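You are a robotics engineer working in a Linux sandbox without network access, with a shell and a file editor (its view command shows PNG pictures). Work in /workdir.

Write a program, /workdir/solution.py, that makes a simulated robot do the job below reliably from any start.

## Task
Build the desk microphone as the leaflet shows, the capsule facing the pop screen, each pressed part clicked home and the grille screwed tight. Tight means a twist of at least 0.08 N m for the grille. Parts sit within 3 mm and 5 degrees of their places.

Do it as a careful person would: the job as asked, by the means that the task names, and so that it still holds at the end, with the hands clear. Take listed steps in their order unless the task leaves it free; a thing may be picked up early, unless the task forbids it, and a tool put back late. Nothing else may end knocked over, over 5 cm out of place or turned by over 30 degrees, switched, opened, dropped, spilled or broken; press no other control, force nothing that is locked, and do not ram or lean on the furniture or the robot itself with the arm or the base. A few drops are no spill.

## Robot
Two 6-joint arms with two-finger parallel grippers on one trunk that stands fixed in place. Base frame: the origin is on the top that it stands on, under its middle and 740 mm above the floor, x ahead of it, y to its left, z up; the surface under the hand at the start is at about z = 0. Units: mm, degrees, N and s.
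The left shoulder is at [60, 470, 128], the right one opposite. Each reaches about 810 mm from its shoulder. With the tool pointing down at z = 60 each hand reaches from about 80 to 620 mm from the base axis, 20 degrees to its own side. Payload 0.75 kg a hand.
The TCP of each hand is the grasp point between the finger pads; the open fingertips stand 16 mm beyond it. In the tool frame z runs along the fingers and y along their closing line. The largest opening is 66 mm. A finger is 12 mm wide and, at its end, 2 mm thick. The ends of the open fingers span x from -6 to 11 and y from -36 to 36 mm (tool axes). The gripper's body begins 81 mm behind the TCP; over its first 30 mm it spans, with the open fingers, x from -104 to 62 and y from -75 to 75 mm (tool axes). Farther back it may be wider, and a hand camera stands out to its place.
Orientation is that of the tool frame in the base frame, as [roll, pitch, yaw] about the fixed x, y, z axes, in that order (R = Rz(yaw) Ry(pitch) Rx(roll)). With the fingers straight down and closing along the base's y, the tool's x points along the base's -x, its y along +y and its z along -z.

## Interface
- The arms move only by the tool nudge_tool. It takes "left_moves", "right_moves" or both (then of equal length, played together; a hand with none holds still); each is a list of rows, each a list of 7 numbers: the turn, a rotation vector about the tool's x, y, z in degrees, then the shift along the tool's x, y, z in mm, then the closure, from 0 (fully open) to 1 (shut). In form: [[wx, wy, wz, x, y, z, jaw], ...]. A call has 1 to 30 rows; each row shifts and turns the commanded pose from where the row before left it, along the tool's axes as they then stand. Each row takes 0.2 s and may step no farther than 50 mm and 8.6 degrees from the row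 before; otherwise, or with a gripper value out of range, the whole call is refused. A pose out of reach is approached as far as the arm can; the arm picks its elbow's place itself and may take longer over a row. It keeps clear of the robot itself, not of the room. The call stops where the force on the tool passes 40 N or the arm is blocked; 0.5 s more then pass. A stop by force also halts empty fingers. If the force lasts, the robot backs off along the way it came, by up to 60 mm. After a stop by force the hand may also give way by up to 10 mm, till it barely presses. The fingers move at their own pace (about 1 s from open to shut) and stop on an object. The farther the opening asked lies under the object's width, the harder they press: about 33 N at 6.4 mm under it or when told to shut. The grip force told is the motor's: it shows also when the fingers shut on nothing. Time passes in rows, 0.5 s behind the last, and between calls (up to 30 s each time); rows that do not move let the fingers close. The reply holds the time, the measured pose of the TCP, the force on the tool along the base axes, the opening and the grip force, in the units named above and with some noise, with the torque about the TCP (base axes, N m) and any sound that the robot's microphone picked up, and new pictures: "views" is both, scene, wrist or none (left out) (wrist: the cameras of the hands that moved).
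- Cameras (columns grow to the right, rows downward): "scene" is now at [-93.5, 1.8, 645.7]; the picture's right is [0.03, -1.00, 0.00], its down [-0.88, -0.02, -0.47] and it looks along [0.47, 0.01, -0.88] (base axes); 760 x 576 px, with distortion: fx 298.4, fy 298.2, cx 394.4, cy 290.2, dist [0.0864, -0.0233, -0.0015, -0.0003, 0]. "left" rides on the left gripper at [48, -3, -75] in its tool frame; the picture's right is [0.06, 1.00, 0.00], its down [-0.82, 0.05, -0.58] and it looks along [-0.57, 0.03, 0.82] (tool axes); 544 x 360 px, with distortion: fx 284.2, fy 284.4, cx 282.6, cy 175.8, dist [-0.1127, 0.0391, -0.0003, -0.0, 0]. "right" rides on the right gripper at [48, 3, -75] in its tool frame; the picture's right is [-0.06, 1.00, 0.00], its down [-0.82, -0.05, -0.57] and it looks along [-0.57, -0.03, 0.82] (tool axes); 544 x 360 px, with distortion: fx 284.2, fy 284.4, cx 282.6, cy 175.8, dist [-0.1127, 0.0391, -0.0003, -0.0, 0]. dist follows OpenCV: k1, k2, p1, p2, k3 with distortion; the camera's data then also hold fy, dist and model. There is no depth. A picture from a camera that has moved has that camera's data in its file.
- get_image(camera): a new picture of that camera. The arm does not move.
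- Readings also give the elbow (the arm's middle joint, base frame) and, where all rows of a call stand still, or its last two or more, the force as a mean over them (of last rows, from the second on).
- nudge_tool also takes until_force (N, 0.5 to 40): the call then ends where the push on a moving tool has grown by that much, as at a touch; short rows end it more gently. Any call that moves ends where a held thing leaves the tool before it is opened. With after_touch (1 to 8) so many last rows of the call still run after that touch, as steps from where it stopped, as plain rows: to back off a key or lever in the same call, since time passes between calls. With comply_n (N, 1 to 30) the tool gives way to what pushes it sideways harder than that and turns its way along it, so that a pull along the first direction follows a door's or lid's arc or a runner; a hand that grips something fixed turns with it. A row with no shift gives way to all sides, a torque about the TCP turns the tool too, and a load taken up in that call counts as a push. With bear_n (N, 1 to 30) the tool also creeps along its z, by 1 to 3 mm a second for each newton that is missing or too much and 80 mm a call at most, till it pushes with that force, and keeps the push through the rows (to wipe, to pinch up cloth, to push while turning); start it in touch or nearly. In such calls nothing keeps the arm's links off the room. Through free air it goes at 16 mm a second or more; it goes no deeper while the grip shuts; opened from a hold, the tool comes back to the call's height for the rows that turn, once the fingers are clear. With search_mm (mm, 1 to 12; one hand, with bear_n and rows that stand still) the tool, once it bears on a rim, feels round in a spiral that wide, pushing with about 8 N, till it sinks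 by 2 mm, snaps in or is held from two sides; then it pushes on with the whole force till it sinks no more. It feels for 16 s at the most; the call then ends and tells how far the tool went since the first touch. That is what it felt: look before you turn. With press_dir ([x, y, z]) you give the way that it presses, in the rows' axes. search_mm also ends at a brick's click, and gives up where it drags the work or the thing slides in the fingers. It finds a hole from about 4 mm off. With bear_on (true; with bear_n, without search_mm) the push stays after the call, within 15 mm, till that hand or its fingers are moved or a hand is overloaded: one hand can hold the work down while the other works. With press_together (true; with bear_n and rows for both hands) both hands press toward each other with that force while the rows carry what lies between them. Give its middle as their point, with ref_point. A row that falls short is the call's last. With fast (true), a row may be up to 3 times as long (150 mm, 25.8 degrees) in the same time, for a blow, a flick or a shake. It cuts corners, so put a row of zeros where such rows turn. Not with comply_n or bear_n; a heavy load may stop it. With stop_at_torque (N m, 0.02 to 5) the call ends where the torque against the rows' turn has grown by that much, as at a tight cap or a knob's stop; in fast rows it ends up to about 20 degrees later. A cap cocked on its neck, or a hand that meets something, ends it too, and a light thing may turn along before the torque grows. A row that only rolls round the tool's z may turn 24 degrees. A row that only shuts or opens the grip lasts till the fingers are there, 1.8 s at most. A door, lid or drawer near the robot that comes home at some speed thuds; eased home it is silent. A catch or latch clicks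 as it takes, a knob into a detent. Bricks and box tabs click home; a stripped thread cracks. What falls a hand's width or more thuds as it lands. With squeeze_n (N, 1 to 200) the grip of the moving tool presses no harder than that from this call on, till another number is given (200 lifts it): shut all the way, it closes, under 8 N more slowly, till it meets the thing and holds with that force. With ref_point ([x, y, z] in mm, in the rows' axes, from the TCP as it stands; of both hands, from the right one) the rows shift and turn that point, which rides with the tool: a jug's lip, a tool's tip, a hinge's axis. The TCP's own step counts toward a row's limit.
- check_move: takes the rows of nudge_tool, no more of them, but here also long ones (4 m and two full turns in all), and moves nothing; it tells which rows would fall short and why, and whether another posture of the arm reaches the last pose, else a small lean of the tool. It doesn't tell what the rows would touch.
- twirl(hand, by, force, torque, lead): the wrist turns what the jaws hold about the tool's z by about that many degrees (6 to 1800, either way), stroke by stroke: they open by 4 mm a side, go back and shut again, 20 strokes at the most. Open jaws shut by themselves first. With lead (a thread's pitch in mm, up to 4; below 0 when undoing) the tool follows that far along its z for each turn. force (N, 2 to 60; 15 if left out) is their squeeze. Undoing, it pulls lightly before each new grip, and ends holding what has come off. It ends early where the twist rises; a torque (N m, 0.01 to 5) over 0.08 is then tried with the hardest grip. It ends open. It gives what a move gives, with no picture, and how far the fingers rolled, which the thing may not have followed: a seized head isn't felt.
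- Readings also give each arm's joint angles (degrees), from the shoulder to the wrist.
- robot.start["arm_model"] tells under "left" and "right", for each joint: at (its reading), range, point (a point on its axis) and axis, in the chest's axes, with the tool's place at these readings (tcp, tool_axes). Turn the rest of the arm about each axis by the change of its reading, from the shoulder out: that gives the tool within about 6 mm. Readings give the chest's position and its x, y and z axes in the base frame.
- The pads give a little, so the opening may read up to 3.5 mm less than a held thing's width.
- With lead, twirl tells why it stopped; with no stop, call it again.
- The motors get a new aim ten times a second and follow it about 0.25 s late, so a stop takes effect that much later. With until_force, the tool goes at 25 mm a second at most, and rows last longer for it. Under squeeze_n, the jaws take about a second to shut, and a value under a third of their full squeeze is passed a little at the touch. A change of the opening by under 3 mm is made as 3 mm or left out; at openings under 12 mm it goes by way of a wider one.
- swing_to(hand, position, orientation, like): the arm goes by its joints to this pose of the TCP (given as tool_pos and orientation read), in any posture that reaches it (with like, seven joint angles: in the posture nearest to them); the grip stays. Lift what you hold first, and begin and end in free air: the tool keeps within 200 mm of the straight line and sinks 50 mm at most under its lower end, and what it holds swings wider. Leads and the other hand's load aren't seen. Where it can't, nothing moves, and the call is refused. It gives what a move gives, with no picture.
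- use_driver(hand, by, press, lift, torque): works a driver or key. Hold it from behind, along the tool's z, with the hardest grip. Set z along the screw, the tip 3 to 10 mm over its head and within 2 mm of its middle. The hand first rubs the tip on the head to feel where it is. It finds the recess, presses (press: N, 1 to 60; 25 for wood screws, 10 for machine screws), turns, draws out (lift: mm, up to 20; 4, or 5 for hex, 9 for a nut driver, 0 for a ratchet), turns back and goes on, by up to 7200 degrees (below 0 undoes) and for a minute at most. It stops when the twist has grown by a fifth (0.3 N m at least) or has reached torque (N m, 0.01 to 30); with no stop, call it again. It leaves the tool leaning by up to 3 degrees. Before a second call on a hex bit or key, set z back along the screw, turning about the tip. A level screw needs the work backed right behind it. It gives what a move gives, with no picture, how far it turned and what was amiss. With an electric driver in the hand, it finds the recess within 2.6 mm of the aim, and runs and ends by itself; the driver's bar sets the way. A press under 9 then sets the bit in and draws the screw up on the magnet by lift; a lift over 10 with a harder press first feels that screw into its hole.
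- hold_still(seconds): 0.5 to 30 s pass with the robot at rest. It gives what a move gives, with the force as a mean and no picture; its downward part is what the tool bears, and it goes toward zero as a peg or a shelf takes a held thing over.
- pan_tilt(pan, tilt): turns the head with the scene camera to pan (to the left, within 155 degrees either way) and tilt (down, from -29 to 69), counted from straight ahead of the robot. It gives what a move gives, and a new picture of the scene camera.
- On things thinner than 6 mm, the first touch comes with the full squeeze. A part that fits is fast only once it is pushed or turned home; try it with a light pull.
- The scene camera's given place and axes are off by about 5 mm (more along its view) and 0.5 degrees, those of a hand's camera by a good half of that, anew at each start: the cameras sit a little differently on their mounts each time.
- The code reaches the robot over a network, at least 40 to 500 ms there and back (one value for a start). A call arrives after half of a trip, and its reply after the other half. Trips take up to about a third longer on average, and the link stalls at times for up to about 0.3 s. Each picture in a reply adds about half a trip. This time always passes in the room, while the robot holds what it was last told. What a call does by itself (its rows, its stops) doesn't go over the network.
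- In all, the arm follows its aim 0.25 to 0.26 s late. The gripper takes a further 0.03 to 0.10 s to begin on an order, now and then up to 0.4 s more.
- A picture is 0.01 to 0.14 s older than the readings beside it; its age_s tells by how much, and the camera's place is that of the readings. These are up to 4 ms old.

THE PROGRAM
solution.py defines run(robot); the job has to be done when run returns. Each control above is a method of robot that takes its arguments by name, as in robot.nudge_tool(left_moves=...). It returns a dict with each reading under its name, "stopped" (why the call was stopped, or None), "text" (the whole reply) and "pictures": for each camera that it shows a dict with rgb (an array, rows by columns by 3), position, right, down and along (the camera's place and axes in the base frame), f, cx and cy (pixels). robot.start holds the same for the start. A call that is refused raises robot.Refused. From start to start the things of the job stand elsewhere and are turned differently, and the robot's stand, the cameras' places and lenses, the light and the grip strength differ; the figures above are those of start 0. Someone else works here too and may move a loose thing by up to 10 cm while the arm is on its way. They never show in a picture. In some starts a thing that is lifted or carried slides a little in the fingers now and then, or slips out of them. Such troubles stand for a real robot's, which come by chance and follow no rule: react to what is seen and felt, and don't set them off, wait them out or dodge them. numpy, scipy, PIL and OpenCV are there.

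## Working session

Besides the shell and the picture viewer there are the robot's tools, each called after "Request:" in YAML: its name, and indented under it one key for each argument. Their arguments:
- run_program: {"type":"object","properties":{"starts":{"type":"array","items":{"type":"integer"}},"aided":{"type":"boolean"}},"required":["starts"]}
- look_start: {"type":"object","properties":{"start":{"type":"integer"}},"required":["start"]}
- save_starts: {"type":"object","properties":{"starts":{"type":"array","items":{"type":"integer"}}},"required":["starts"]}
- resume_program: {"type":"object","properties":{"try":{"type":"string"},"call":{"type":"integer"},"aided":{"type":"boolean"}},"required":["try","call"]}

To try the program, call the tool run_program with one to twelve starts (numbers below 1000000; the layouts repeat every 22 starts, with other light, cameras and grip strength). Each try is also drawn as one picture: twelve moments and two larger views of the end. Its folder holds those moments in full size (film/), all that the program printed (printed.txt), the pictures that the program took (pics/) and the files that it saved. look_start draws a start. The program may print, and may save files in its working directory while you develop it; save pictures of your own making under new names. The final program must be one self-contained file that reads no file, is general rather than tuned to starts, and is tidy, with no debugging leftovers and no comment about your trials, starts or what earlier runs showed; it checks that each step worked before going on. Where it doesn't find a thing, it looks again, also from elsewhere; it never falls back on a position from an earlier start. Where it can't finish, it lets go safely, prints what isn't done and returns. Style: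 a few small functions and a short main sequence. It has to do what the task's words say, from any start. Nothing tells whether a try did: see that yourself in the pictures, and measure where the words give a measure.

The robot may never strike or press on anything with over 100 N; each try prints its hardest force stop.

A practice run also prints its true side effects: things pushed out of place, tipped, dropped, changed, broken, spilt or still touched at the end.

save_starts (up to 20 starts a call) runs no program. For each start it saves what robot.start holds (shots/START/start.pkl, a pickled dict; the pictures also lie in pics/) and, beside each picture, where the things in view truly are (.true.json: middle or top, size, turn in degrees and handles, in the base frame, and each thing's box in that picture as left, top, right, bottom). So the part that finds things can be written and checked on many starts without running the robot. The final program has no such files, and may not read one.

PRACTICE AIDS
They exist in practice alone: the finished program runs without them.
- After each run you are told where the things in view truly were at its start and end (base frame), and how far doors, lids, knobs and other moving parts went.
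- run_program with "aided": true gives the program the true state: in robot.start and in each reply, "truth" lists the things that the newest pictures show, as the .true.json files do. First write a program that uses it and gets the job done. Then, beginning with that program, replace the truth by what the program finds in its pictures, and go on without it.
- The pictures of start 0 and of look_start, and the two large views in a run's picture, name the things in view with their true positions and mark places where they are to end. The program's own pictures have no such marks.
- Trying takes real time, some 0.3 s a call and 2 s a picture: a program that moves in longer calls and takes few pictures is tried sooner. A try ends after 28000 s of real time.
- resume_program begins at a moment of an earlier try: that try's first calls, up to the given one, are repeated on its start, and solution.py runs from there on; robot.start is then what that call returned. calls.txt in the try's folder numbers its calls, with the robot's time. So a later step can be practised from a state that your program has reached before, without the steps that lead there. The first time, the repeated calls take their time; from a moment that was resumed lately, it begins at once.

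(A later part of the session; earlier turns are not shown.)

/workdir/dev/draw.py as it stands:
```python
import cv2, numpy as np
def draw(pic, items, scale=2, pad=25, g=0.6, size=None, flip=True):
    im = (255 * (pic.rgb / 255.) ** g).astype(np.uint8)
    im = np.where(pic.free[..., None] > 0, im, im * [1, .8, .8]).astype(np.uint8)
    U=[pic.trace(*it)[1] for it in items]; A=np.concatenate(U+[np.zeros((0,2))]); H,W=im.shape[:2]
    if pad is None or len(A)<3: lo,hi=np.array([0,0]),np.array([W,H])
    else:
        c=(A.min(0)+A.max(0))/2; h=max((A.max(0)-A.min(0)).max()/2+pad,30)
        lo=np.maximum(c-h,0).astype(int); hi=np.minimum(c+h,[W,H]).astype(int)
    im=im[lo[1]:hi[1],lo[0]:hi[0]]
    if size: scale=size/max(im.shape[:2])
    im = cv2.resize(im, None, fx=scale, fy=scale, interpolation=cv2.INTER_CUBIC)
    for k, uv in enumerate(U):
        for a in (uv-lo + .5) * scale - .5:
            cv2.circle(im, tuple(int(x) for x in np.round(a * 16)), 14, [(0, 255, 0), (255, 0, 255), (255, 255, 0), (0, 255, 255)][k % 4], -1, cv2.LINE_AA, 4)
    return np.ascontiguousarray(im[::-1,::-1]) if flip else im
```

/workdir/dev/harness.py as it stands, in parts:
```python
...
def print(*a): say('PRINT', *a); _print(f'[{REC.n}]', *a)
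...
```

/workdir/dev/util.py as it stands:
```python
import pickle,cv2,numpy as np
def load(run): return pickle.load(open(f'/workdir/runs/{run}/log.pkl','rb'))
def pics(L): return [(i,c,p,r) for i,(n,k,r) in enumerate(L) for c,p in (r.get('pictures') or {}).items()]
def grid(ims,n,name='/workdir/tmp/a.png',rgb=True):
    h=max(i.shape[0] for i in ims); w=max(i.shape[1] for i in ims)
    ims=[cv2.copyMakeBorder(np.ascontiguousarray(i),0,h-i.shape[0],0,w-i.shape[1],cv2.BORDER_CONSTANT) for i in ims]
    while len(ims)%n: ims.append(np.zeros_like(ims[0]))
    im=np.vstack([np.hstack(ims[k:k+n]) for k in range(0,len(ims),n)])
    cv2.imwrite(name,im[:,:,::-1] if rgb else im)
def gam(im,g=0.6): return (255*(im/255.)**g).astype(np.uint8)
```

```bash
cd /workdir && cat src/60_arm.py src/30_pictures.py
```

```text
# ---------------------------------------------------------------- an arm

UPPER_ARM, FOREARM, HAND = np.array([59.6, 0, 300]), 300, 199.8
LOWEST, HIGHEST = np.array([-165, -98, 22, -168, 12, -168]), np.array([165, 66, 172, 168, 121, 168])
PARKED = np.array([0, -14, 90, 0, 104, 0.0])
PLAY = np.array([0.16, 0.9, 0.35, 0.08, 0.25, 0.2])  # how far friction keeps a moving joint behind its command
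STIFFNESS = np.array([300, 300, 300, 60, 120, 60])  # N m per radian
LIGHT, HARD = 12, 31  # N: the push that slides a part on, and the one that clicks it home
MOUNTS = {'left': [-28.07, -26.48, 83.6, 48, -3, -75], 'right': [-26.9, -28.55, 90.16, 48, 3, -75]}
FINGER_BALLS = np.array([[1.5, 1, 15, 1], [7.5, 1, 15, 1], [4, 2.5, 9, 4], [3, 4.5, 0, 7], [2, 8, -16, 11],
                         [13, 12, -33, 11], [-9, 12, -33, 11], [18, 15, -51, 12], [-15, 15, -51, 12], [0, 16, -66, 17]])
HAND_BALLS = np.array([[7, -64, -84, 17], [-8, -64, -84, 17], [7, 64, -84, 17], [-8, 64, -84, 17],
                       [0, -34, -92, 23], [0, 34, -92, 23], [0, 0, -102, 28], [46, -9, -90, 17], [46, 9, -90, 17],
                       [-45, 0, -114, 22], [-70, 0, -118, 25], [-90, -9, -111, 22], [-90, 9, -111, 22],
                       [0, 0, -135, 36], [0, 0, -170, 34], [0, 0, -200, 34]])


def drawn_in(joints):
    """The posture that faces the same way with the hand drawn in as when parked."""
    return PARKED + joints * [1, 0, 0, 0, 0, 1]


class Arm:
    """Moves one arm by its joints. Poses are true ones: the readings corrected by the calibration."""

    def __init__(self, robot, side, belief):
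        self.robot, self.side, self.sign = robot, side, {'left': -1, 'right': 1}[side]
        self.shoulder = np.array([60, -470 * self.sign, 128.0])
        self.offsets = belief.unknown(np.zeros(6), [2, 2, 2.5, 4, 4, 4])
        self.flange = belief.unknown([0, 0, 0, -1, 0, -1], [0.3, 0.3, 0.3, 0.7, 0.5, 0.7])
        self.mount = twist(np.array(MOUNTS[side]))
        self.jaw, self.slack, self.clicked = 0.0, np.zeros(6), False  # slack: the command less the reading
        self.load, self.held, self.width = None, None, 0  # what it holds, its pose in the tool and its width
        self.read(robot.start)

    # kinematics

    def links(self, joints):
        """The frames of the forearm and of the tool."""
        q1, q2, q3, q4, q5, q6 = np.moveaxis(joints * [self.sign, 1, 1, self.sign, 1, self.sign], -1, 0)
        forearm = pose(self.shoulder) @ turn(Z, q1) @ turn(Y, q2) @ pose(UPPER_ARM) @ turn(Y, q3)
        return forearm, forearm @ shift(z=FOREARM) @ turn(Z, q4) @ turn(Y, q5) @ turn(Z, q6) @ shift(z=HAND)

    def angles(self, T):
        """The inverse of links, with the elbow up and the wrist bent down."""
        x, y, z = np.moveaxis(T[..., :3, 3] - HAND * T[..., :3, 2] - self.shoulder, -1, 0)
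        upper, far, crank = np.linalg.norm(UPPER_ARM), np.sqrt(x * x + y * y + z * z), heading(UPPER_ARM[::-2])
        elbow = np.arccos(np.clip((far ** 2 - upper ** 2 - FOREARM ** 2) / (2 * upper * FOREARM), -1, 1))
        q1, q3 = heading((x, y)), np.degrees(elbow) + crank
        q2 = heading((z, np.hypot(x, y))) - heading((upper + FOREARM * np.cos(elbow), FOREARM * np.sin(elbow))) - crank
        M = np.moveaxis(turn(Y, -q2 - q3) @ turn(Z, -q1) @ T, (-2, -1), (0, 1))
        q4, q5, q6 = heading(M[:, 2]), np.degrees(np.arccos(M[2, 2].clip(-1, 1))), heading((-M[2, 0], M[2, 1]))
        return np.stack([self.sign * q1, q2, q3, self.sign * q4, q5, self.sign * q6], -1)

    def tool(self, joints=None):
        joints = self.joints if joints is None else joints
        return self.links(joints + self.offsets.value)[1] @ twist(self.flange.value)

    def camera(self):
        return self.tool() @ self.mount

    def solve(self, T):
        return self.angles(T @ inv(twist(self.flange.value))) - self.offsets.value

    def strain(self, joints):
        """A cost that grows toward the joints' limits and is infinite beyond them."""
        room = np.minimum(joints - LOWEST, HIGHEST - joints)
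        room[..., 2] = np.minimum(room[..., 2], room[..., 2] + self.offsets.value[2])
        cost = 3 * (np.maximum(1 - room / 20, 0) ** 2).sum(-1) + ((joints[..., [3, 5]] / [70, 200]) ** 2).sum(-1)
        wrist = apply(self.links(joints)[0], [FOREARM * Z])[..., 0, :] - self.shoulder
        ahead = (wrist * turn(Z, self.sign * joints[..., 0])[..., :3, 0]).sum(-1)
        return np.where((room.min(-1) > 0) & (ahead > 70), cost, np.inf)

    def balls(self, joints, opening, load=np.zeros((0, 3))):
        """Centres and radii of balls that fill the arm and cover the points of its load."""
        fingers = FINGER_BALLS + [0, opening / 2, 0, 0]
        hand = np.vstack([fingers, fingers * [1, -1, 1, 1], HAND_BALLS, np.c_[load, np.zeros(len(load))]])
        forearm = apply(self.links(joints + self.offsets.value)[0], np.outer(np.arange(0, FOREARM, 43), Z))
        return np.concatenate([apply(self.tool(joints), hand[:, :3]), forearm], -2), np.r_[hand[:, 3], [35] * 7]

    def lever(self, point):
        """How a point that rides with the tool moves with each joint, in mm per degree."""
        here = apply(self.tool(), [point])
        return (apply(self.tool(self.joints + 0.01 * np.eye(6)), [point]) - here)[:, 0].T / 0.01

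    # readings and moves

    def read(self, reply):
        axes = Rotation.from_euler('xyz', reply[self.side + '_orientation'], degrees=True).as_matrix()
        self.joints = self.angles(pose(reply[self.side + '_tool_pos'], axes))
        self.force = np.array(reply[self.side + '_contact_force'])
        self.opening, self.reply = reply[self.side + '_opening'], reply
        self.clicked |= 'snap' in reply.get('heard', '')
        return reply

    def picture(self):
        self.command([self.joints + self.slack], views='wrist')
        picture = Picture(self.reply['pictures'][self.side])
        picture.camera = self.camera()
        picture.mask_fingers(inv(self.mount), self.opening)
        return picture

    def find_mount(self):
        """Places the camera by the edges of the fingers in its picture."""
        picture = Picture(self.robot.start['pictures'][self.side])
        edges = [Wire([(c[k], c[k + 1]) for c in finger_corners(self.opening) for k in (0, 2, 3)])]
        prior, covariance = inv(self.mount), np.diag(np.array([0.3, 0.3, 0.3, 4, 4, 4]) ** 2)
        fits = [picture.refine(edges, prior @ shift(*v), prior, covariance, (8, 5, 3, 2, 1.5))
                for v in itertools.product((-4, 0, 4), (-3, 0, 3), (-4, 0, 4))]
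        self.mount = inv(max(fits, key=lambda f: f[0])[1])

    def rows(self, commands):
        poses = self.links(np.array(commands))[1]
        return [[*between(a, b).tolist(), self.jaw] for a, b in zip(poses, poses[1:])]

    def barred(self, path):
        """The places on a path, from 0 to 1, where the robot says that it would fall short."""
        picks = np.linspace(len(path) - 1, 0, min(len(path), 30)).round().astype(int)[::-1]
        rows = self.rows([self.joints + self.slack, *path[picks]])
        text = self.robot.check_move(**{self.side + '_moves': rows})['text']
        short = re.search(r'fall short: row ([\d, ]+)', text)
        return [int(row) / len(picks) for row in short[1].split(',')] if short else []

    def command(self, commands, **options):
        """Plays joint commands; tells whether they ran to their end."""
        path = [self.joints + self.slack]
        for goal in commands:
            path.extend(self.pace(path[-1], goal, 45))
        for k in range(0, len(path) - 1, 30):
            batch = path[k:k + 31]
            self.read(self.robot.nudge_tool(**{self.side + '_moves': self.rows(batch)}, **options))
            stopped = self.reply['stopped'] or 'out of reach' in self.reply['text']
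            self.slack = np.zeros(6) if stopped else batch[-1] - self.joints
            if self.load and ('left the tool' in str(stopped) or self.opening < 0.6 * self.width):
                part, self.load = self.load, None
                part.astray = True
                raise Trouble(f'the {part.name} slipped out of the fingers')
            if stopped:
                return False
        return True

    def follow(self, path):
        """Goes through free air along a path of joint angles, leading each joint by its play."""
        steps = np.diff([self.joints, *path], axis=0)
        leads, lead = [], self.slack.clip(-PLAY, PLAY)
        for step in steps:
            lead = np.where(abs(step) > 0.03, PLAY * np.sign(step), lead)
            leads.append(lead)
        before = self.joints
        if not self.command([self.joints + leads[0], *(np.array(path) + leads)]):
            raise Trouble(f'the {self.side} arm was stopped: {self.reply["stopped"] or "out of reach"}')
        ran = (abs(self.joints - before) > 0.3) & (abs(steps[-1]) > 0.1)
        self.slack = np.where(ran, lead, self.slack.clip(-PLAY, PLAY))

    def pace(self, a, b, step=36):
        """The joint angles on the way from a to b, a row apart."""
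        tools = self.links(np.linspace(a, b, 9))[1]
        turned, shifted = 8 * np.max([np.linalg.norm(between(A, B).reshape(2, 3), axis=1)
                                      for A, B in zip(tools, tools[1:])], 0)
        return np.linspace(a, b, int(max(5.5 * turned, shifted) / step) + 2)[1:]

    def line(self, target, step=12):
        """Moves the tool in a straight line."""
        start = self.tool()
        way = between(start, target)
        count = int(max(np.linalg.norm(way[:3]) / 4, np.linalg.norm(way[3:]) / step)) + 1
        path = self.solve(np.array([start @ twist(way * (k + 1) / count) for k in range(count)]))
        if abs(path - path.clip(LOWEST, HIGHEST)).max() > 5 or abs(np.diff([self.joints, *path], axis=0)).max() > 25:
            raise Trouble(f'the {self.side} arm does not reach far enough')
        self.follow(path)

    def settle(self, target, point=PAD, tolerance=0.6, away=Z):
        """Brings a point that rides with the tool to where the target pose has it.

        The joints stick, so every try backs away and comes in by the same stroke, aimed anew by the last miss.
        It ends where it touches something.
        """
        goal = self.solve(target)
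        back = self.solve(pose(10 * away) @ target) - goal
        play = PLAY * np.where(back > -0.01, 1, -1)
        aim = goal - play
        for gain in (1, 0.6, 0.6, 0.5, 0.5, 0.5, 0.5, 0):
            stroke = [aim + share * back for share in (1, 0.5, 0.15, 0, 0)]
            if not self.command([self.joints + play, *[aim + back + 2.4 * play] * 2, *stroke]):
                raise Trouble(f'the {self.side} arm was stopped')
            miss = (apply(target, [point]) - apply(self.tool(), [point]))[0]
            miss -= 0.6 * (miss @ away) * away
            askew = angle_between(self.tool(), target)
            if max(np.linalg.norm(miss), askew / 1.5) < tolerance or np.linalg.norm(self.force) > LIGHT:
                return
            aim = aim + gain * (goal - self.joints)

    def press(self, point, depth, firm=-np.inf, beyond=3.5):
        """Lowers a point that rides with the tool by depth, or a little beyond, and gives what is left of depth.

        It ends at a click or at a light resistance, but within firm of the depth it pushes hard.
        """
        def height():
            return apply(self.tool(), [point])[0, 2]

        start, top = self.links(self.joints + self.slack)[1], height()
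        sunk, push, step, self.clicked = 0, 0, 2.5, False
        for _ in range(50):
            limit = HARD if depth - sunk < firm else LIGHT
            spent = push > 1.6 * limit or self.force[2] > (limit if push > 4 else HARD)
            if spent or self.clicked or sunk > depth + beyond:
                break
            spring = np.degrees(np.degrees(self.lever(point)[2]) / 1000 * -push / STIFFNESS)
            if not self.command([self.angles(shift(z=-sunk - step) @ start) + spring]):
                break
            gained = top - height() - sunk
            sunk += gained
            push = push + 4 if gained < 0.35 * step else max(push - 2.5 * max(gained - step, 0), 0)
            step = np.clip(min(1.5 * gained, (depth - sunk) / 2), 2, 7)
        return depth - sunk

    def relax(self):
        """Takes the spring out of the joints, bit by bit as long as they still push."""
        for _ in range(8):
            if self.force[2] > 5:
                self.command([self.joints + self.slack * max(1 - 0.8 / (abs(self.slack).max() + 1e-6), 0)])
        self.slack = self.slack.clip(-PLAY, PLAY)
        self.command([self.joints])

    def grip(self, opening, **options):
        self.jaw = float(np.clip(1 - opening / WIDEST, 0, 1))
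        self.read(self.robot.nudge_tool(**{self.side + '_moves': [[0] * 6 + [self.jaw]]}, **options))


# ---------------------------------------------------------------- pictures

SEEN, UNSEEN = 0.2, 0.3  # the share of an outline that has to lie on edges, and that of one out of view
FINGER = np.array([[17.4, 19.7, -25], [9.2, 2.1, 16], [9.2, 0, 16], [-0.5, 0, 16], [-22.7, 6.1, -45]])


def finger_corners(opening):
    return [(FINGER + Y * opening / 2) * [1, side, 1] for side in (1, -1)]


class Picture:
    """One camera picture, with the means to fit shapes to its edges. Poses here are in the camera's frame."""

    def __init__(self, data):
        self.rgb = data['rgb']
        axes = Rotation.from_matrix(np.column_stack([data['right'], data['down'], data['along']])).as_matrix()
        self.camera = pose(data['position'], axes)
        self.lens = np.array([[data['f'], 0, data['cx']], [0, data['fy'], data['cy']], [0, 0, 1]])
        self.distortion = np.asarray(data['dist'], float)
        self.tone = np.sqrt(cv2.GaussianBlur(self.rgb.astype(np.float32), (0, 0), 0.7) + 4)
        self.light = cv2.GaussianBlur((self.rgb.astype(np.float32) / 255) ** 2.2, (0, 0), 0.7)
        self.free = np.ones(self.rgb.shape[:2], np.uint8)
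        self.maps = None

    def project(self, points):
        k1, k2, p1, p2, k3 = self.distortion
        x, y = (points[..., :2] / np.maximum(points[..., 2:], 5)).T
        r = np.minimum(x * x + y * y, 2.5)
        g = 1 + r * (k1 + r * (k2 + r * k3))
        g += 2 * np.clip(p1 * y + p2 * x, -0.01, 0.01)
        bent = np.array([x * g + p2 * r, y * g + p1 * r])
        return bent.T * np.diag(self.lens)[:2] + self.lens[:2, 2]

    def rays(self, pixels):
        xy = cv2.undistortPoints(np.asarray(pixels, float).reshape(-1, 1, 2), self.lens, self.distortion)[:, 0]
        return np.c_[xy, np.ones(len(xy))]

    def shows(self, pixels, depths=np.inf):
        """Which of the pixels lie in the picture and not behind the fingers."""
        u, v = np.round(pixels).astype(int).T
        height, width = self.free.shape
        inside = (u.clip(3, width - 4) == u) & (v.clip(3, height - 4) == v)
        return inside & ((self.free[v % height, u % width] > 0) | (depths < 50))

    def mask_fingers(self, hand, opening):
        for corners, aside in zip(finger_corners(opening), (2000, -2000)):
            uv = self.project(apply(hand, corners))
            out = uv[1] + 1.6 * (uv[0] - uv[1])
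            shade = np.int32([[out, *uv[1:4], uv[3] + 1.6 * (uv[4] - uv[3]), [aside, 900], [aside, out[1]]]])
            cv2.fillPoly(self.free, shade, 0)
            cv2.polylines(self.free, shade, True, 0, 7)

    def silhouette(self, shape, T):
        mask = np.zeros_like(self.free)
        for solid in shape:
            corners = apply(T @ solid.frame, solid.corners())
            if corners[:, 2].max() > 20:
                cv2.fillConvexPoly(mask, cv2.convexHull(self.project(corners).round().astype(np.int32)), 1)
        return mask

    def tints(self, bare):
        """For each pixel: how much lighter, redder and bluer it is than the bare pixels, and the first squared."""
        logs = np.log(self.tone ** 2 + 4)
        red, green, blue = np.moveaxis(logs - np.median(logs[bare], 0), 2, 0)
        light = (red + green + blue) / 3
        return np.dstack([light, red - green, blue - green, light ** 2])

    def trace(self, shape, T, cover=()):
        """The edge points that should show, with their pixels, normals and weights; very near ones count more."""
        eye = inv(T)[:3, 3]
        p, t, w = outline(shape, eye)
        seen = apply(T, p)
        for solid in cover:
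            w = w * ~solid.hides(seen, np.zeros(3), 1.0)
        uv = self.project(seen)
        normal = unit(self.project(apply(T, p + 0.1 * t)) - uv)[:, ::-1] * [1, -1]
        keep = (w > 0.02) & self.shows(uv, seen[:, 2]) & (seen[:, 2] > 20)
        return p[keep], uv[keep], normal[keep], w[keep] * np.maximum(105 / seen[keep, 2], 1)

    def nearest_edges(self, uv, normal, spread):
        """For each pixel, how far along its normal the likeliest edge lies and how clear it is.

        Edges are chosen by tone, so that dark ones count, and placed by light, so that blur does not move them.
        """
        reach = np.ceil(2.5 * spread) + 2.5
        steps = np.arange(-reach, reach + 0.01, 0.5)
        across = np.array([-1.2, 0, 1.2])[:, None] * (normal[:, ::-1] * [1, -1])[:, None, None]
        at = (uv[:, None, None] + steps[:, None, None] * normal[:, None, None] + across).reshape(len(uv), -1, 2)
        slopes = []
        for image in (self.tone, self.light):
            line = cv2.remap(image, at.astype(np.float32), None, cv2.INTER_LINEAR, borderMode=cv2.BORDER_REPLICATE)
            line = line.reshape(len(uv), -1, 3, 3).mean(2)
            change = line[:, 2:] - line[:, :-2]
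            slope = np.sqrt(change.mean(2) ** 2 + 3 * change.var(2))
            slopes.append((slope[:, :-2], slope[:, 1:-1], slope[:, 2:]))
        rows, steps = np.arange(len(uv)), steps[2:-2]
        a, b, c = slopes[0]
        merit = ((b >= a) & (b > c)) * np.sqrt(np.maximum(b - 0.04, 0)) * np.exp(-0.5 * (steps / spread) ** 2)
        chosen = merit.argmax(1)
        clear = (merit.max(1) > 0) * (1 - 0.04 / (b[rows, chosen] ** 2 + 0.04))
        a, b, c = slopes[1]
        nearness = ((b >= a) & (b > c)) * np.maximum(1.6 - abs(steps - steps[chosen, None]), 0)
        peak = rows, nearness.argmax(1)
        exact = steps[peak[1]] + (a - c)[peak] / 4 / np.minimum((a - 2 * b + c)[peak], -1e-9)
        return np.where(nearness.max(1) > 0, exact, steps[chosen]), clear

    def shows_through(self, shape, T, cover):
        """Of the edges of a shape that lie behind the cover, the share that shows all the same."""
        p, uv, normal, weight = self.trace(shape, T)
        if len(p) < 10:
            return 0
        weight = weight * np.any([solid.hides(apply(T, p), np.zeros(3), -1.5) for solid in cover], 0)
        offset, clear = self.nearest_edges(uv, normal, 1.2)
        return weight @ (clear / (1 + 2 * offset ** 2) ** 2) / (weight.sum() + 10)

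    def edge_maps(self):
        """How much each pixel looks like an edge, for twelve directions."""
        if self.maps is None:
            tone = cv2.GaussianBlur(self.tone, (0, 0), 0.8)
            gx, gy = (cv2.Sobel(tone, cv2.CV_32F, k, 1 - k, scale=1 / 8) for k in (1, 0))
            xx, xy, yy = (gx * gx).mean(2), (gx * gy).mean(2), (gy * gy).mean(2)
            slopes = np.sqrt([abs(xx * c * c + 2 * xy * c * s + yy * s * s)
                              for c, s in np.float32(turn(Z, np.arange(0, 180, 15))[:, :2, 0])])
            maps = np.tanh(np.maximum(slopes - np.roll(slopes, 6, 0), 0) / 0.2)
            self.maps = np.where(self.free > 0, maps, np.float32(0.15))
        return self.maps

    def votes(self, shape, T, reach, cover=()):
        """How well the outline matches when shifted by up to reach pixels, and its middle pixel."""
        _, uv, normal, w = self.trace(shape, T, cover)
        size = 2 * reach + 1
        total = np.zeros((size, size), np.float32)
        if len(uv) < 10:
            return total, self.lens[:2, 2]
        maps, (height, width) = self.edge_maps(), self.free.shape
        for (u, v), k, weight in zip(np.round(uv).astype(int) - reach, np.round(heading(normal.T) / 15) % 12, w):
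            patch = maps[int(k), max(v, 0):v + size, max(u, 0):u + size]
            total[max(-v, 0):height - v, max(-u, 0):width - u] += np.float32(weight) * (patch - np.float32(0.15))
        return total / w.sum(), uv.mean(0)

    def slide(self, shape, T, reach, cover=()):
        """The best shift of the whole outline across the picture: its score and the pose."""
        votes, middle = self.votes(shape, T, reach, cover)
        step = np.array(np.unravel_index(votes.argmax(), votes.shape))[::-1] - reach
        a, b = unit(self.rays([middle, middle + step]))
        return votes.max(), twist(np.r_[np.degrees(np.cross(a, b)), 0, 0, 0]) @ T

    def slot_turn(self, T, length, cover=()):
        """By how much T has to be turned for the straight edges round its origin to run along its y axis."""
        turns = np.arange(-90, 90, 0.5)
        grid = np.stack(np.meshgrid(np.linspace(-4.5, 4.5, 31), np.linspace(-0.5, 0.5, 27) * length, [0]), -1)
        points = apply(T @ turn(Z, turns), grid.reshape(-1, 3))
        pixels, few = self.project(points), points[::30, ::10].reshape(-1, 3)
        hidden = ~self.shows(self.project(few)) | np.any([solid.hides(few, np.zeros(3)) for solid in cover], 0)
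        if hidden.mean() > 0.1 or T[:3, 2] @ unit(T[:3, 3]) > -0.35:
            return 0
        tones = cv2.remap(self.tone.mean(2), pixels.astype(np.float32), None, cv2.INTER_CUBIC)
        return turns[(np.diff(tones.reshape(-1, 27, 31).mean(1)) ** 2).sum(1).argmax()]

    def motion(self, T, points):
        """How the pixels of the points move with each of the six twists of T."""
        nudged = [points + 0.01 * np.radians(np.cross(axis, points)) for axis in np.eye(3)]
        nudged += [points + 0.01 * axis for axis in np.eye(3)]
        return np.stack([self.project(apply(T, p)) - self.project(apply(T, points)) for p in nudged], -1) / 0.01

    def refine(self, shape, T, prior, covariance, spreads=(4, 3, 2, 1.5, 1.2, 1.2), cover=()):
        """Draws the outline onto the edges: the share that found one, the pose and its covariance.

        Where little of the outline is in view, the share tends to UNSEEN.
        """
        known = inv(covariance)
        for spread in spreads:
            p, uv, normal, weight = self.trace(shape, T, cover)
            if len(p) < 10:
                return UNSEEN, prior, covariance
            offset, clear = self.nearest_edges(uv, normal, spread)
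            J, strayed, step = np.einsum('ni,nij->nj', normal, self.motion(T, p)), between(prior, T), np.zeros(6)
            for _ in range(5):
                w = weight * clear / (1 + ((offset - J @ step) / (0.6 * spread)) ** 2) ** 2
                H = J.T * w @ J / 4 + known
                step = np.linalg.solve(H, J.T * w @ offset / 4 - known @ strayed)
            T = T @ twist(step)
        return (w.sum() + 10 * UNSEEN) / (weight.sum() + 10), T, inv(H)

    def fit(self, shape, prior, covariance, cover=(), tries=40):
        """Searches all the poses that the covariance allows; gives what refine gives."""
        points = self.trace(shape, prior, cover)[0]
        if len(points) < 10:
            return UNSEEN, prior, covariance
        motion = self.motion(prior, points)
        blur = np.sqrt(np.einsum('nij,jk,nik->ni', motion, covariance, motion).max())
        starts = [prior]
        if blur > 1.5:
            draws = np.random.default_rng(0).multivariate_normal(np.zeros(6), covariance, min(tries, int(3 * blur)))
            middle = motion.mean(0)
            draws -= draws @ middle.T @ inv(middle @ covariance @ middle.T) @ middle @ covariance
            reach = int(min(3 * blur + 2, 110))
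            slid = [self.slide(shape, prior @ twist(v), reach, cover) for v in (np.zeros(6), *draws)]
            starts += [T for _, T in sorted(slid, key=lambda s: -s[0])[:4]]
        fits = [self.refine(shape, T, prior, covariance, cover=cover) for T in starts]
        return max(fits, key=lambda f: f[0] - 0.002 * between(prior, f[1]) @ inv(covariance) @ between(prior, f[1]))
```

```bash
cd /workdir && cat dev/ends.py; python3 dev/ends.py 024 028 032; cat dev/load.py dev/brief.py
```

```text
import pickle,glob,sys,numpy as np
for d in sorted(x for r in sys.argv[1:] for x in glob.glob(f'/workdir/runs/{r}*/calls.pkl')):
    T={}
    for n,k,r in pickle.load(open(d,'rb')):
        for t in r.get('truth') or []: T[t['name']]=t
    if 'pop screen' not in T: continue
    f=T['microphone foot']; a=np.radians(f['yaw']); R=np.array([[np.cos(a),np.sin(a)],[-np.sin(a),np.cos(a)]])
    out=[]
    for n in ('bottom cup','circuit board','capsule deck','capsule','pop screen'):
        t=T[n]; p=R@(np.array(t['centre'][:2])-f['centre'][:2])
        out.append(f"{n.split()[-1]} {(t['yaw']-f['yaw']+90)%180-90:+.0f}"+(f" {abs(p[0]):.0f},{p[1]:+.0f},{t['centre'][2]:.0f}" if n in('pop screen','capsule') else ''))
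    print(d.split('/')[-2],*out,sep='  ')
024_start14  cup +0  board +1  deck +3  capsule +48 154,-116,14  screen +79 81,-298,109
024_start15  cup +0  board +1  deck +0  capsule +0 35,-1,174  screen -1 60,-0,122
024_start16  cup +1  board +0  deck +1  capsule +0 35,-0,174  screen +1 60,-1,122
024_start17  cup +0  board -1  deck +0  capsule +1 35,+1,174  screen +0 60,-0,122
024_start18  cup +1  board +5  deck +0  capsule +0 35,+0,174  screen -1 60,+0,122
024_start20  cup +0  board -1  deck -1  capsule +0 35,+0,174  screen +16 249,-27,109
024_start21  cup +0  board +0  deck +1  capsule +0 35,-1,174  screen +0 60,-0,122
024_start26  cup -2  board -1  deck +0  capsule +0 34,-1,174  screen +24 227,-595,305
024_start28  cup +1  board +0  deck +77  capsule +6 170,-272,6  screen +84 123,-226,109
024_start29  cup -1  board +1  deck +0  capsule -1 34,-1,174  screen +0 61,-1,122
024_start34  cup -1  board +0  deck +1  capsule +0 35,+1,174  screen +0 60,-1,122
024_start35  cup +0  board +0  deck -1  capsule +0 34,-0,174  screen +0 60,-0,122
028_start14  cup +0  board +0  deck -1  capsule +0 34,-0,174  screen -84 178,-491,301
028_start18  cup +0  board +0  deck +85  capsule +33 383,-16,6  screen -21 264,+39,109
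028_start20  cup +0  board +0  deck +0  capsule +0 35,+1,174  screen +0 60,-0,122
028_start28  cup +0  board +0  deck +0  capsule +1 34,-0,174  screen +0 60,-1,122
028_start29  cup +0  board +2  deck +0  capsule -1 35,+0,174  screen -1 60,+0,122
028_start30  cup +1  board +0  deck +0  capsule +1 35,+1,174  screen -1 60,-1,122
028_start31  cup +0  board -1  deck -1  capsule +0 35,-0,174  screen -1 60,+1,122
028_start32  cup +0  board +4  deck +0  capsule +0 35,+0,174  screen +0 61,+1,122
028_start41  cup +0  board +2  deck +0  capsule -1 35,+0,174  screen -2 60,+1,122
028_start44  cup +0  board +0  deck +0  capsule +0 35,-0,174  screen +0 60,-0,122
028_start45  cup +0  board +0  deck +0  capsule +0 35,+1,174  screen +0 59,+1,122
028_start46  cup +0  board +0  deck +0  capsule -2 34,-0,174  screen +0 61,+1,122
032_start36  cup +0  board -2  deck +0  capsule +0 35,-0,174  screen -1 59,+1,122
032_start40  cup +0  board +2  deck +0  capsule +0 35,+1,174  screen -1 60,+0,122
032_start47  cup +0  board +0  deck +1  capsule +1 35,-0,174  screen +0 60,-0,122
032_start48  cup +1  board -1  deck +0  capsule +0 35,+0,174  screen -1 60,+0,122
032_start49  cup +0  board +7  deck +0  capsule +1 35,+0,174  screen +0 60,-0,122
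032_start55  cup +0  board +2  deck +0  capsule +0 35,-0,174  screen +0 60,+0,122
032_start56  cup +0  board +0  deck +1  capsule +0 35,+1,174  screen +0 60,-1,122
032_start57  cup +0  board +0  deck +0  capsule +0 34,-0,174  screen +3 60,-0,122
032_start59  cup +0  board +0  deck -1  capsule +0 35,+0,174  screen +1 61,+1,122
032_start60  cup +1  board +3  deck -1  capsule +1 35,-1,174  screen +3 60,+0,122
032_start61  cup -1  board -1  deck -1  capsule +0 35,-0,174  screen +0 60,-0,122
032_start65  cup +1  board +1  deck +0  capsule +0 35,+0,174  screen +0 59,-1,122
import sys,glob,pickle; sys.path.insert(0,'/workdir/dev')
from util import *
from mock import Mock
for f in sorted(glob.glob(__import__("os").environ.get("SRC","/workdir/src")+"/*.py")): exec(compile(open(f).read(),f,'exec'))
np.set_printoptions(precision=2, suppress=True, linewidth=200)
from draw import draw
LAY=pickle.load(open('/workdir/dev/layouts.pkl','rb'))
def repic(f):
    c=f['camera']; L=f['lens']
    p=Picture(dict(rgb=cv2.imdecode(f['png'],1),right=c[:3,0],down=c[:3,1],along=c[:3,2],position=c[:3,3],f=L[0,0],fy=L[1,1],cx=L[0,2],cy=L[1,2],dist=f['dist']))
    p.free=np.unpackbits(f['free'])[:p.free.size].reshape(p.free.shape); return p
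def recover(f):
    out=[]
    for rnd,half,frame,bore,mark in f['cover']:
        s=object.__new__(Solid); s.round,s.half,s.frame,s.bore,s.mark=rnd,half,frame,bore,mark; out.append(s)
    return out
def fits(*runs): return [f for r in runs for d in glob.glob(f'/workdir/runs/{r}*') for f in pickle.load(open(d+'/fits.pkl','rb'))]
from scipy.spatial import cKDTree
def bundle(make,d,F,fixed=(),its=6,cov=None,show=None):
    d=np.array(d,float); free=[k for k in range(len(d)) if k not in fixed]
    views=[[repic(f),f['out'][1],f['cov'] if cov is None else cov,f['prior'],recover(f)] for f in F]
    for it in range(its):
        A=np.eye(len(free))*.3; b=np.zeros(len(free)); Q=[]
        sh=make(*d); alt=[make(*(d+1e-3*np.eye(len(d))[k])) for k in free]
        for v in views:
            pic,T,C,P,cv=v
            q,T,_=pic.refine(sh,T,P,C,(4,3,2,1.5,1.2) if it in (0,2) else (2,1.5,1.2),cv); v[1]=T; Q.append(q)
            p,uv,n,w0=pic.trace(sh,T,cv)
            if len(p)<10 or q<.25: continue
            sp=1.5 if it>1 else 3
            off,st=pic.nearest_edges(uv,n,sp); w=w0*st/(1+(off/sp)**2)**2
            J=np.einsum('ni,nij->nj',n,pic.motion(T,p)); D=[]
            for a in alt:
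                p2=outline(a,inv(T)[:3,3])[0]; dist,k=cKDTree(p2).query(p)
                D.append(np.where(dist<.005,((pic.project(apply(T,p2[k]))-uv)*n).sum(1)/1e-3,0))
            D=np.array(D).T; Hi=inv(J.T*w@J+4*inv(C)); r=off-J@Hi@(J.T*w@off-4*inv(C)@between(P,T)); D2=D-J@Hi@(J.T*w@D)
            A+=D.T*w@D2; b+=D.T*w@r
        d[free]+=np.linalg.solve(A,b)
    import inspect
    print(', '.join(f'{n}={x:.2f}' for n,x in zip(inspect.signature(make).parameters,d)),'| q',np.mean(Q).round(2),np.min(Q).round(2))
    return [draw(v[0],[(make(*d),v[1],v[4])],size=330,pad=8) for v in views],d,views
TRUE = {'foot': 'microphone foot', 'rack': 'parts rack', 'leaflet': 'microphone leaflet'}
def usual(th): return shift(z=6.2) if th.name in ('circuit board', 'pop screen') else th.resting(th.tips[0])
def shot(n):
    s=pickle.load(open(f'/workdir/shots/{n}/start.pkl','rb'))
    tr={t['name']:t for t in json.load(open(glob.glob(f'/workdir/shots/{n}/pics/*scene.true.json')[0]))['things']}
    return s,tr
import json,os
def filepic(path):
    d=json.load(open(path+'.json')); d['rgb']=cv2.imread(path+'.png')[...,::-1].copy(); return Picture(d)
class _Up(pickle.Unpickler):
    def persistent_load(s,n): return None if n=='REC' else globals()[n]
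def ck(run,k):
    b=_Up(open(glob.glob(f'/workdir/runs/{run}')[0]+f'/ck{k}.pkl','rb')).load()
    for old,new in zip([b[0].foot,b[0].leaflet,b[0].rack,*b[0].parts],[make_foot(),make_leaflet(),make_rack(),*make_parts()]):
        for key,v in new.__dict__.items():
            if key not in ('spot','rest','home','fitted','laid','astray','not_at','score','views','wound'): setattr(old,key,v)
    return b
import sys,re,glob
# brief.py RUN part [max lines]: condensed log of one part
d=glob.glob(f'/workdir/runs/{sys.argv[1]}')[0]; on=False; out=[]; last=None; pr=[]
for l in open(d+'/dev.txt'):
    l=l.rstrip()
    if '====' in l: on=l.split('====')[1].split()[0]==sys.argv[2]
    if not on or 'search' in l and 'head' or 'survey' in l or '  head ' in l or 'grip' in l and 'grip 0' not in l: continue
    m=re.search(r'settle off (\[.*?\]) rot (\[.*?\])',l)
    if m: last=m[1]+m[2]; continue
    m=re.search(r'press off \[(.*?)\].*F \[(.*?)\]',l)
    if m:
        o=[float(x) for x in m[1].split()]; F=[float(x) for x in m[2].split()]
        pr.append(f'({o[0]:.1f},{o[1]:.1f}){o[2]:.1f}/{F[2]:.0f}'+'*'*('snap' in l)); continue
    if pr: out.append('      '+' '.join(pr)); pr=[]
    if re.search(r'    press \S+$',l): out.append(re.sub(r'\s+',' ',l+' settled '+str(last))); continue
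    m=re.search(r'(fit\d+) (\w+) (.*) q=(\S+) d (\[.*?\]) prior \[(.*?)\]',l)
    if m:
        if m[2]=='check_hold' and max(float(x) for x in m[6].split())>2.6: out[-1]+=f' /{m[4]}'; continue
        out.append(f'{m[1]} {m[2][:4]} {m[3].split()[-1]} {m[4]} '+' '.join(f'{float(x):.1f}' for x in m[5][1:-1].split())); continue
    out.append(re.sub(r'\s+',' ',l)[:200])
print('\n'.join(out[:int(sys.argv[3]) if len(sys.argv)>3 else 60]))
```

```bash
cd /workdir && cat > tmp/y1.py <<'E'
import pickle,glob,sys,numpy as np
d=glob.glob(f'/workdir/runs/{sys.argv[1]}')[0]; name=sys.argv[2]
last=None; f=None
for i,(n,k,r) in enumerate(pickle.load(open(d+'/calls.pkl','rb'))):
    T={t['name']:t for t in r.get('truth') or []}
    f=T.get('microphone foot',f)
    if name in T and f:
        t=T[name]
        s=(round((t['yaw']-f['yaw']+90)%180-90),np.round(np.array(t['centre'])-f['centre']).tolist(), {k:v for k,v in t.items() if k not in('name','centre','yaw','box','size')})
        if s!=last: print(i+1,s)
        last=s
E
python3 tmp/y1.py 032_start49 'circuit board' | tail -20; python3 dev/brief.py 032_start49 4; ls runs/032_start49; cat runs/032_start49/printed.txt
```

```text
280 (0, [0.0, -35.0, 72.0], {'tilt': 0, 'foot_top_z': [78.0, 141.0]})
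312 (1, [0.0, -35.0, 72.0], {'tilt': 0, 'foot_top_z': [78.0, 141.0]})
313 (0, [0.0, -35.0, 72.0], {'tilt': 0, 'foot_top_z': [78.0, 141.0]})
327 (1, [0.0, -35.0, 72.0], {'tilt': 0, 'foot_top_z': [78.0, 141.0]})
328 (1, [0.0, -36.0, 72.0], {'tilt': 0, 'foot_top_z': [78.0, 141.0]})
330 (1, [0.0, -35.0, 72.0], {'tilt': 0, 'foot_top_z': [78.0, 141.0]})
337 (0, [0.0, -35.0, 72.0], {'tilt': 0, 'foot_top_z': [78.0, 141.0]})
380 (0, [0.0, -36.0, 72.0], {'tilt': 0, 'foot_top_z': [78.0, 141.0]})
383 (1, [0.0, -35.0, 72.0], {'tilt': 0, 'foot_top_z': [78.0, 141.0]})
386 (0, [0.0, -35.0, 72.0], {'tilt': 0, 'foot_top_z': [78.0, 141.0]})
434 (0, [0.0, -36.0, 72.0], {'tilt': 0, 'foot_top_z': [78.0, 141.0]})
435 (1, [0.0, -36.0, 72.0], {'tilt': 0, 'foot_top_z': [78.0, 141.0]})
438 (0, [0.0, -35.0, 72.0], {'tilt': 0, 'foot_top_z': [78.0, 141.0]})
439 (0, [0.0, -36.0, 72.0], {'tilt': 0, 'foot_top_z': [78.0, 141.0]})
440 (0, [0.0, -35.0, 72.0], {'tilt': 0, 'foot_top_z': [78.0, 141.0]})
461 (1, [0.0, -35.0, 72.0], {'tilt': 0, 'foot_top_z': [78.0, 141.0]})
463 (1, [0.0, -36.0, 72.0], {'tilt': 0, 'foot_top_z': [78.0, 141.0]})
464 (0, [0.0, -36.0, 72.0], {'tilt': 0, 'foot_top_z': [78.0, 141.0]})
467 (1, [0.0, -36.0, 72.0], {'tilt': 0, 'foot_top_z': [78.0, 141.0]})
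469 (0, [0.0, -35.0, 72.0], {'tilt': 0, 'foot_top_z': [78.0, 141.0]})
[238 372] ==== 4 circuit board
[238 372] LOCATE circuit board
[241 379] INSPECT circuit board
[245 384] placed circuit board [ 276. -235. 6.] lean 0 miss 7
fit72 look board 0.54 -0.0 -0.0 3.0 0.6 -2.3 -0.0
[247 384] plan 0.2 right w26 tip None tilt 0 0 [ 48. 2. 122. 0. 58. -45.] [ 79. 15. 88. 0. 78. -11.] to [141. -46. 135.]
[247 384] PICK circuit board
fit73 look board 0.51 -0.0 -0.0 -0.3 0.1 -0.0 0.1
[254 395] grip 0 -> 25.0 31.0
fit74 chec board 0.54 0.1 0.1 -0.6 0.5 -0.0 -0.3 /0.61
[257 398] fit76 <genexpr> rack q=0.57 d [-0.09 -1.36 -0.23 0. 2.07 0.25] prior [2. 3. 4. 5. 5. 1.] 0.1s
[257 398] fit77 <genexpr> rack q=0.40 d [ 0.22 0.13 -0.64 -0. -5.52 -0.06] prior [2. 3. 4. 5. 5. 1.] 0.1s
[257 398] FIT_ON circuit board
fit78 chec board 0.53 0.0 -0.1 -0.0 0.1 0.0 0.0 /0.60 /0.63
fit81 look foot 0.60 -0.0 -0.1 0.0 0.3 -0.5 -0.1
fit82 chec board 0.63 0.0 0.1 -0.0 -0.1 0.0 -0.0 /0.65
fit84 look foot 0.62 -0.0 -0.1 -0.0 -0.1 0.2 0.1
[267 415] press 10.3 settled [-0.28 0.18 -0.66][ 0.1 -0.2 -0. ]
      (0.5,-0.6)8.0/1 (0.6,0.4)5.2/2 (0.7,0.5)3.0/2 (0.7,0.3)0.9/1 (0.7,0.3)0.4/7 (1.0,0.3)0.2/9 (1.1,0.3)0.2/13 (1.1,0.3)0.1/15
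[276 423] SOUND snap
      (0.5,0.2)-0.6/19*
fit85 chec board 0.57 0.0 0.2 -0.0 -0.0 0.0 -0.2 /0.63
fit87 look foot 0.61 -0.0 -0.0 -0.0 -0.0 0.1 0.1
fit88 look foot 0.66 -0.0 -0.1 0.0 0.1 -0.1 -0.1
fit89 look board 0.68 0.0 -0.7 0.1 0.5 -0.1 0.7
[286 433] seated True home True [ 0.15 0. 0.07 0.03 0.06 -0.65]
[286 433] JOINED circuit board {'centre': [136.0, -50.0, 109.0], 'size': [12.0, 26.0, 62.0], 'yaw': -90.0}
calls.pkl
calls.txt
ck0.pkl
ck1.pkl
ck10.pkl
ck2.pkl
ck3.pkl
ck4.pkl
ck5.pkl
ck6.pkl
ck7.pkl
ck8.pkl
ck9.pkl
dev.txt
film
film.png
fits
fits.pkl
heads
pics
printed.txt
solution.py
calls 768 time 1292.0 cpu 179
```

```bash
cd /workdir && python3 tmp/y1.py 024_start18 'circuit board' | tail -12; python3 dev/brief.py 024_start18 4; python3 tmp/y1.py 028_start32 'circuit board' | tail -12; python3 dev/brief.py 028_start32 4;  python3 tmp/y1.py 032_start60 'circuit board' | tail -12; python3 dev/brief.py 032_start60 4
```

```text
272 (1, [3.0, -35.0, 79.0], {'tilt': 1, 'foot_top_z': [84.0, 147.0]})
273 (1, [3.0, -34.0, 76.0], {'tilt': 1, 'foot_top_z': [82.0, 145.0]})
274 (1, [3.0, -34.0, 75.0], {'tilt': 1, 'foot_top_z': [81.0, 143.0]})
275 (1, [3.0, -34.0, 74.0], {'tilt': 1, 'foot_top_z': [79.0, 142.0]})
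276 (1, [3.0, -34.0, 73.0], {'tilt': 1, 'foot_top_z': [79.0, 142.0]})
277 (0, [3.0, -34.0, 73.0], {'tilt': 1, 'foot_top_z': [79.0, 142.0]})
278 (1, [3.0, -34.0, 73.0], {'tilt': 1, 'foot_top_z': [79.0, 142.0]})
279 (1, [3.0, -34.0, 72.0], {'tilt': 1, 'foot_top_z': [78.0, 141.0]})
280 (1, [3.0, -35.0, 72.0], {'tilt': 1, 'foot_top_z': [78.0, 141.0]})
283 (1, [3.0, -35.0, 72.0], {'tilt': 0, 'foot_top_z': [78.0, 141.0]})
421 (0, [3.0, -35.0, 72.0], {'tilt': 0, 'foot_top_z': [78.0, 141.0]})
425 (1, [3.0, -35.0, 72.0], {'tilt': 0, 'foot_top_z': [78.0, 141.0]})
[241 380] ==== 4 circuit board
[241 380] LOCATE circuit board
[244 387] INSPECT circuit board
[248 392] placed circuit board [ 255. -183. 6.] lean 0 miss 1
fit82 look board 0.46 -0.0 -0.0 0.2 0.1 -0.0 0.0
[250 392] plan 0.2 right w26 tip None tilt 0 0 [ 55. 6. 116. 2. 57. -18.] [ 75. 14. 89. 2. 76. -20.] to [166. -54. 135.]
[250 392] PICK circuit board
fit83 look board 0.69 -0.0 0.0 -0.0 0.6 -0.1 -0.1
[259 407] grip 0 -> 24.8 30.2
fit84 chec board 0.53 -0.0 0.0 -0.2 0.5 -0.0 -0.2 /0.67 /0.67
[261 410] FIT_ON circuit board
fit87 chec board 0.47 -0.0 0.0 -0.0 -0.1 -0.1 0.0 /0.64 /0.57
fit90 look foot 0.66 -0.0 -0.1 0.0 0.0 -0.4 0.0
fit91 chec board 0.62 -0.0 0.1 0.0 -0.0 -0.0 0.0 /0.65 /0.65
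fit94 look foot 0.61 0.0 -0.1 -0.0 0.1 -0.1 0.0
[270 425] press 10.7 settled [ 0.43 -0.12 -0.28][-0. -0. -0.2]
      (0.1,-0.1)8.1/2 (0.0,0.4)5.4/2 (0.0,0.4)3.1/1 (-0.1,0.6)1.7/1 (0.0,0.4)0.4/4 (0.1,0.6)0.1/13 (0.0,0.8)0.0/16 (0.2,0.8)-0.0/17
[279 433] SOUND snap
      (-0.4,0.6)-0.9/19*
fit95 chec board 0.58 0.0 0.1 0.0 -0.1 0.0 -0.1 /0.61 /0.61
fit98 look foot 0.61 0.0 -0.0 -0.0 -0.1 -0.0 0.1
fit99 look foot 0.71 0.0 -0.0 -0.0 0.1 0.0 -0.0
fit100 look board 0.63 0.4 -0.5 -0.0 0.4 0.3 0.6
[289 444] seated True home True [ 0.49 -0.03 -0.19 0.2 0.22 -0.47]
[289 444] JOINED circuit board {'centre': [168.0, -58.0, 109.0], 'size': [12.0, 26.0, 62.0], 'yaw': -84.0}
310 (-1, [-1.0, -35.0, 84.0], {'tilt': 1, 'foot_top_z': [90.0, 153.0]})
311 (-1, [-1.0, -36.0, 84.0], {'tilt': 1, 'foot_top_z': [89.0, 152.0]})
312 (-1, [-1.0, -36.0, 81.0], {'tilt': 1, 'foot_top_z': [87.0, 150.0]})
313 (-1, [-1.0, -36.0, 80.0], {'tilt': 0, 'foot_top_z': [86.0, 148.0]})
315 (-1, [-1.0, -36.0, 79.0], {'tilt': 1, 'foot_top_z': [84.0, 147.0]})
317 (-1, [-2.0, -35.0, 73.0], {'tilt': 1, 'foot_top_z': [79.0, 142.0]})
318 (0, [-1.0, -36.0, 74.0], {'tilt': 1, 'foot_top_z': [79.0, 142.0]})
319 (0, [-1.0, -36.0, 73.0], {'tilt': 2, 'foot_top_z': [79.0, 142.0]})
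320 (0, [-1.0, -36.0, 73.0], {'tilt': 3, 'foot_top_z': [79.0, 142.0]})
321 (0, [-2.0, -36.0, 72.0], {'tilt': 3, 'foot_top_z': [78.0, 141.0]})
325 (0, [-2.0, -36.0, 72.0], {'tilt': 2, 'foot_top_z': [78.0, 141.0]})
327 (0, [-2.0, -35.0, 72.0], {'tilt': 0, 'foot_top_z': [78.0, 141.0]})
[255 425] ==== 4 circuit board
[255 425] LOCATE circuit board
[258 431] INSPECT circuit board
[266 442] placed circuit board [ 138. -115. 6.] lean 0 miss 4
fit90 look board 0.53 -0.0 -0.0 -0.4 -0.0 0.2 0.1
[270 449] plan 1.5 left w26 tip None tilt 30 30 [83. 32. 80. -2. 38. 2.] [ 64. -1. 114. 20. 42. -41.] to [200. 75. 138.]
[270 449] PICK circuit board
fit91 look board 0.72 -0.0 -0.0 0.1 0.0 2.3 0.1
[279 467] grip 0 -> 25.1 33.5
fit92 chec board 0.68 -0.1 -0.0 0.2 0.2 -0.2 0.1 /0.69 /0.68
[282 471] fit95 <genexpr> rack q=0.66 d [-0.17 -0.99 0.21 0. 3.46 0.37] prior [2. 3. 4. 5. 5. 1.] 0.1s
[282 471] fit96 <genexpr> rack q=0.25 d [-0.34 0.24 0.57 1.32 8.79 -0.19] prior [2. 3. 4. 5. 5. 1.] 0.1s
[282 471] FIT_ON circuit board
fit97 chec board 0.66 -0.0 -0.1 -0.0 0.1 -0.0 -0.1 /0.67 /0.68
fit100 look foot 0.35 0.0 0.0 0.0 -0.0 0.0 0.0
fit101 chec board 0.68 -0.0 0.3 -0.0 -0.3 -0.0 -0.0 /0.72 /0.73
fit104 look foot 0.66 -0.0 -0.0 0.0 -0.0 0.3 0.1
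[296 500] press 10.7 settled [-0.85 0.49 -0.31][0.2 0.2 0.1]
      (0.0,0.1)9.1/2 (0.6,-0.6)7.0/5 (0.6,-1.7)7.1/9 (0.5,-2.2)7.0/14
fit105 chec board 0.65 0.0 0.2 0.0 -0.3 0.0 0.1 /0.69 /0.69
fit108 look foot 0.58 -0.0 -0.0 0.0 -0.3 0.3 -0.1
fit109 chec board 0.62 0.0 0.2 0.0 -0.3 0.0 0.0 /0.69 /0.70
fit112 look foot 0.62 -0.0 0.0 -0.0 -0.1 -0.0 -0.1
[311 525] press 10.6 settled [-0.09 0.32 -0.4 ][0.1 0.1 0.1]
      (0.4,0.1)8.2/2 (0.5,-1.2)6.8/5 (0.6,-1.3)6.6/5 (0.5,-1.0)5.6/9 (0.4,-1.5)5.5/9 (-0.4,0.3)0.4/8 (0.4,-1.2)0.2/6 (0.3,-1.9)0.1/10 (0.2,-2.8)-0.2/16
[321 534] SOUND snap
      (-0.0,-2.2)-1.0/21*
fit113 chec board 0.55 0.0 0.2 0.0 -0.5 0.0 -0.2 /0.62 /0.64
fit116 look foot 0.53 -0.0 -0.0 0.0 -0.2 0.1 0.1
fit117 look foot 0.47 -0.0 0.0 0.0 -0.1 0.1 -0.0
fit118 look board 0.69 -0.1 -1.2 -0.1 0.2 0.0 -0.8
[330 545] seated True home True [-0.08 0.81 0.62 -0.89 -0.03 -1.25]
[330 545] JOINED circuit board {'centre': [201.0, 75.0, 109.0], 'size': [12.0, 26.0, 62.0], 'yaw': -93.0}
269 (0, [2.0, -34.0, 84.0], {'tilt': 0, 'foot_top_z': [90.0, 153.0]})
271 (0, [3.0, -35.0, 80.0], {'tilt': 0, 'foot_top_z': [86.0, 148.0]})
272 (-1, [3.0, -34.0, 85.0], {'tilt': 0, 'foot_top_z': [91.0, 153.0]})
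273 (-1, [2.0, -34.0, 82.0], {'tilt': 0, 'foot_top_z': [88.0, 150.0]})
274 (0, [3.0, -35.0, 79.0], {'tilt': 0, 'foot_top_z': [84.0, 147.0]})
275 (0, [3.0, -35.0, 76.0], {'tilt': 0, 'foot_top_z': [82.0, 144.0]})
276 (0, [3.0, -35.0, 74.0], {'tilt': 0, 'foot_top_z': [80.0, 142.0]})
277 (0, [3.0, -35.0, 73.0], {'tilt': 0, 'foot_top_z': [79.0, 142.0]})
281 (0, [3.0, -35.0, 73.0], {'tilt': 0, 'foot_top_z': [79.0, 141.0]})
282 (0, [2.0, -35.0, 72.0], {'tilt': 0, 'foot_top_z': [78.0, 141.0]})
284 (0, [3.0, -35.0, 72.0], {'tilt': 0, 'foot_top_z': [78.0, 141.0]})
288 (0, [2.0, -35.0, 72.0], {'tilt': 0, 'foot_top_z': [78.0, 141.0]})
[244 409] ==== 4 circuit board
[244 409] LOCATE circuit board
[247 416] INSPECT circuit board
[251 421] placed circuit board [ 285. -197. 6.] lean 0 miss 4
fit78 look board 0.63 -0.0 0.0 -0.1 0.0 -0.0 -0.0
[253 421] plan 0.2 right w26 tip None tilt 0 0 [ 49. 7. 114. 2. 58. -20.] [ 73. 19. 82. 2. 78. -16.] to [182. -36. 135.]
[253 421] PICK circuit board
fit79 look board 0.69 -0.0 -0.0 -0.1 -1.1 -0.1 0.0
[261 434] grip 0 -> 24.9 32.8
fit80 chec board 0.59 -0.1 -0.2 -0.2 0.2 -0.1 0.1 /0.60
[264 437] fit82 <genexpr> rack q=0.60 d [ 0.12 -1.19 -0.67 0. -4.02 0.25] prior [2. 3. 4. 5. 5. 1.] 0.1s
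[264 437] fit83 <genexpr> rack q=0.41 d [ 0.02 -0.07 -0.59 -0. -0.6 0. ] prior [2. 3. 4. 5. 5. 1.] 0.1s
[264 437] FIT_ON circuit board
fit84 chec board 0.53 -0.0 0.1 -0.0 -0.4 -0.1 0.3 /0.62
fit86 look foot 0.62 -0.1 -0.2 0.0 0.1 -0.4 -0.2
fit87 chec board 0.57 -0.0 -0.3 0.0 0.3 -0.0 -0.0 /0.60
fit89 look foot 0.60 -0.0 -0.1 0.0 -0.1 0.1 0.1
[273 452] press 10.5 settled [-0.11 0.34 -0.46][ 0. -0. 0.1]
      (0.3,-1.0)7.3/3 (0.5,-0.6)4.4/2 (0.5,-0.8)3.0/3 (0.7,-0.6)2.2/9 (0.7,-0.6)2.2/9 (0.7,-0.5)2.1/13 (0.7,-0.5)2.0/15 (0.7,-0.5)2.0/18
[282 460] SOUND snap
      (0.2,-0.4)1.1/19*
fit90 chec board 0.52 0.0 -0.0 -0.0 -0.1 0.0 0.0 /0.57 /0.61 /0.58 /0.64
fit95 look foot 0.63 -0.0 -0.1 0.0 -0.2 -0.1 0.1
fit96 look foot 0.72 -0.0 -0.1 0.0 0.3 -0.0 -0.1
fit97 look board 0.66 0.3 -0.4 -0.1 0.6 0.2 -0.3
[291 470] seated True home True [ 0.22 -0.21 0.17 0.6 0.3 0.97]
[291 470] JOINED circuit board {'centre': [188.0, -41.0, 109.0], 'size': [12.0, 26.0, 62.0], 'yaw': -86.0}
```

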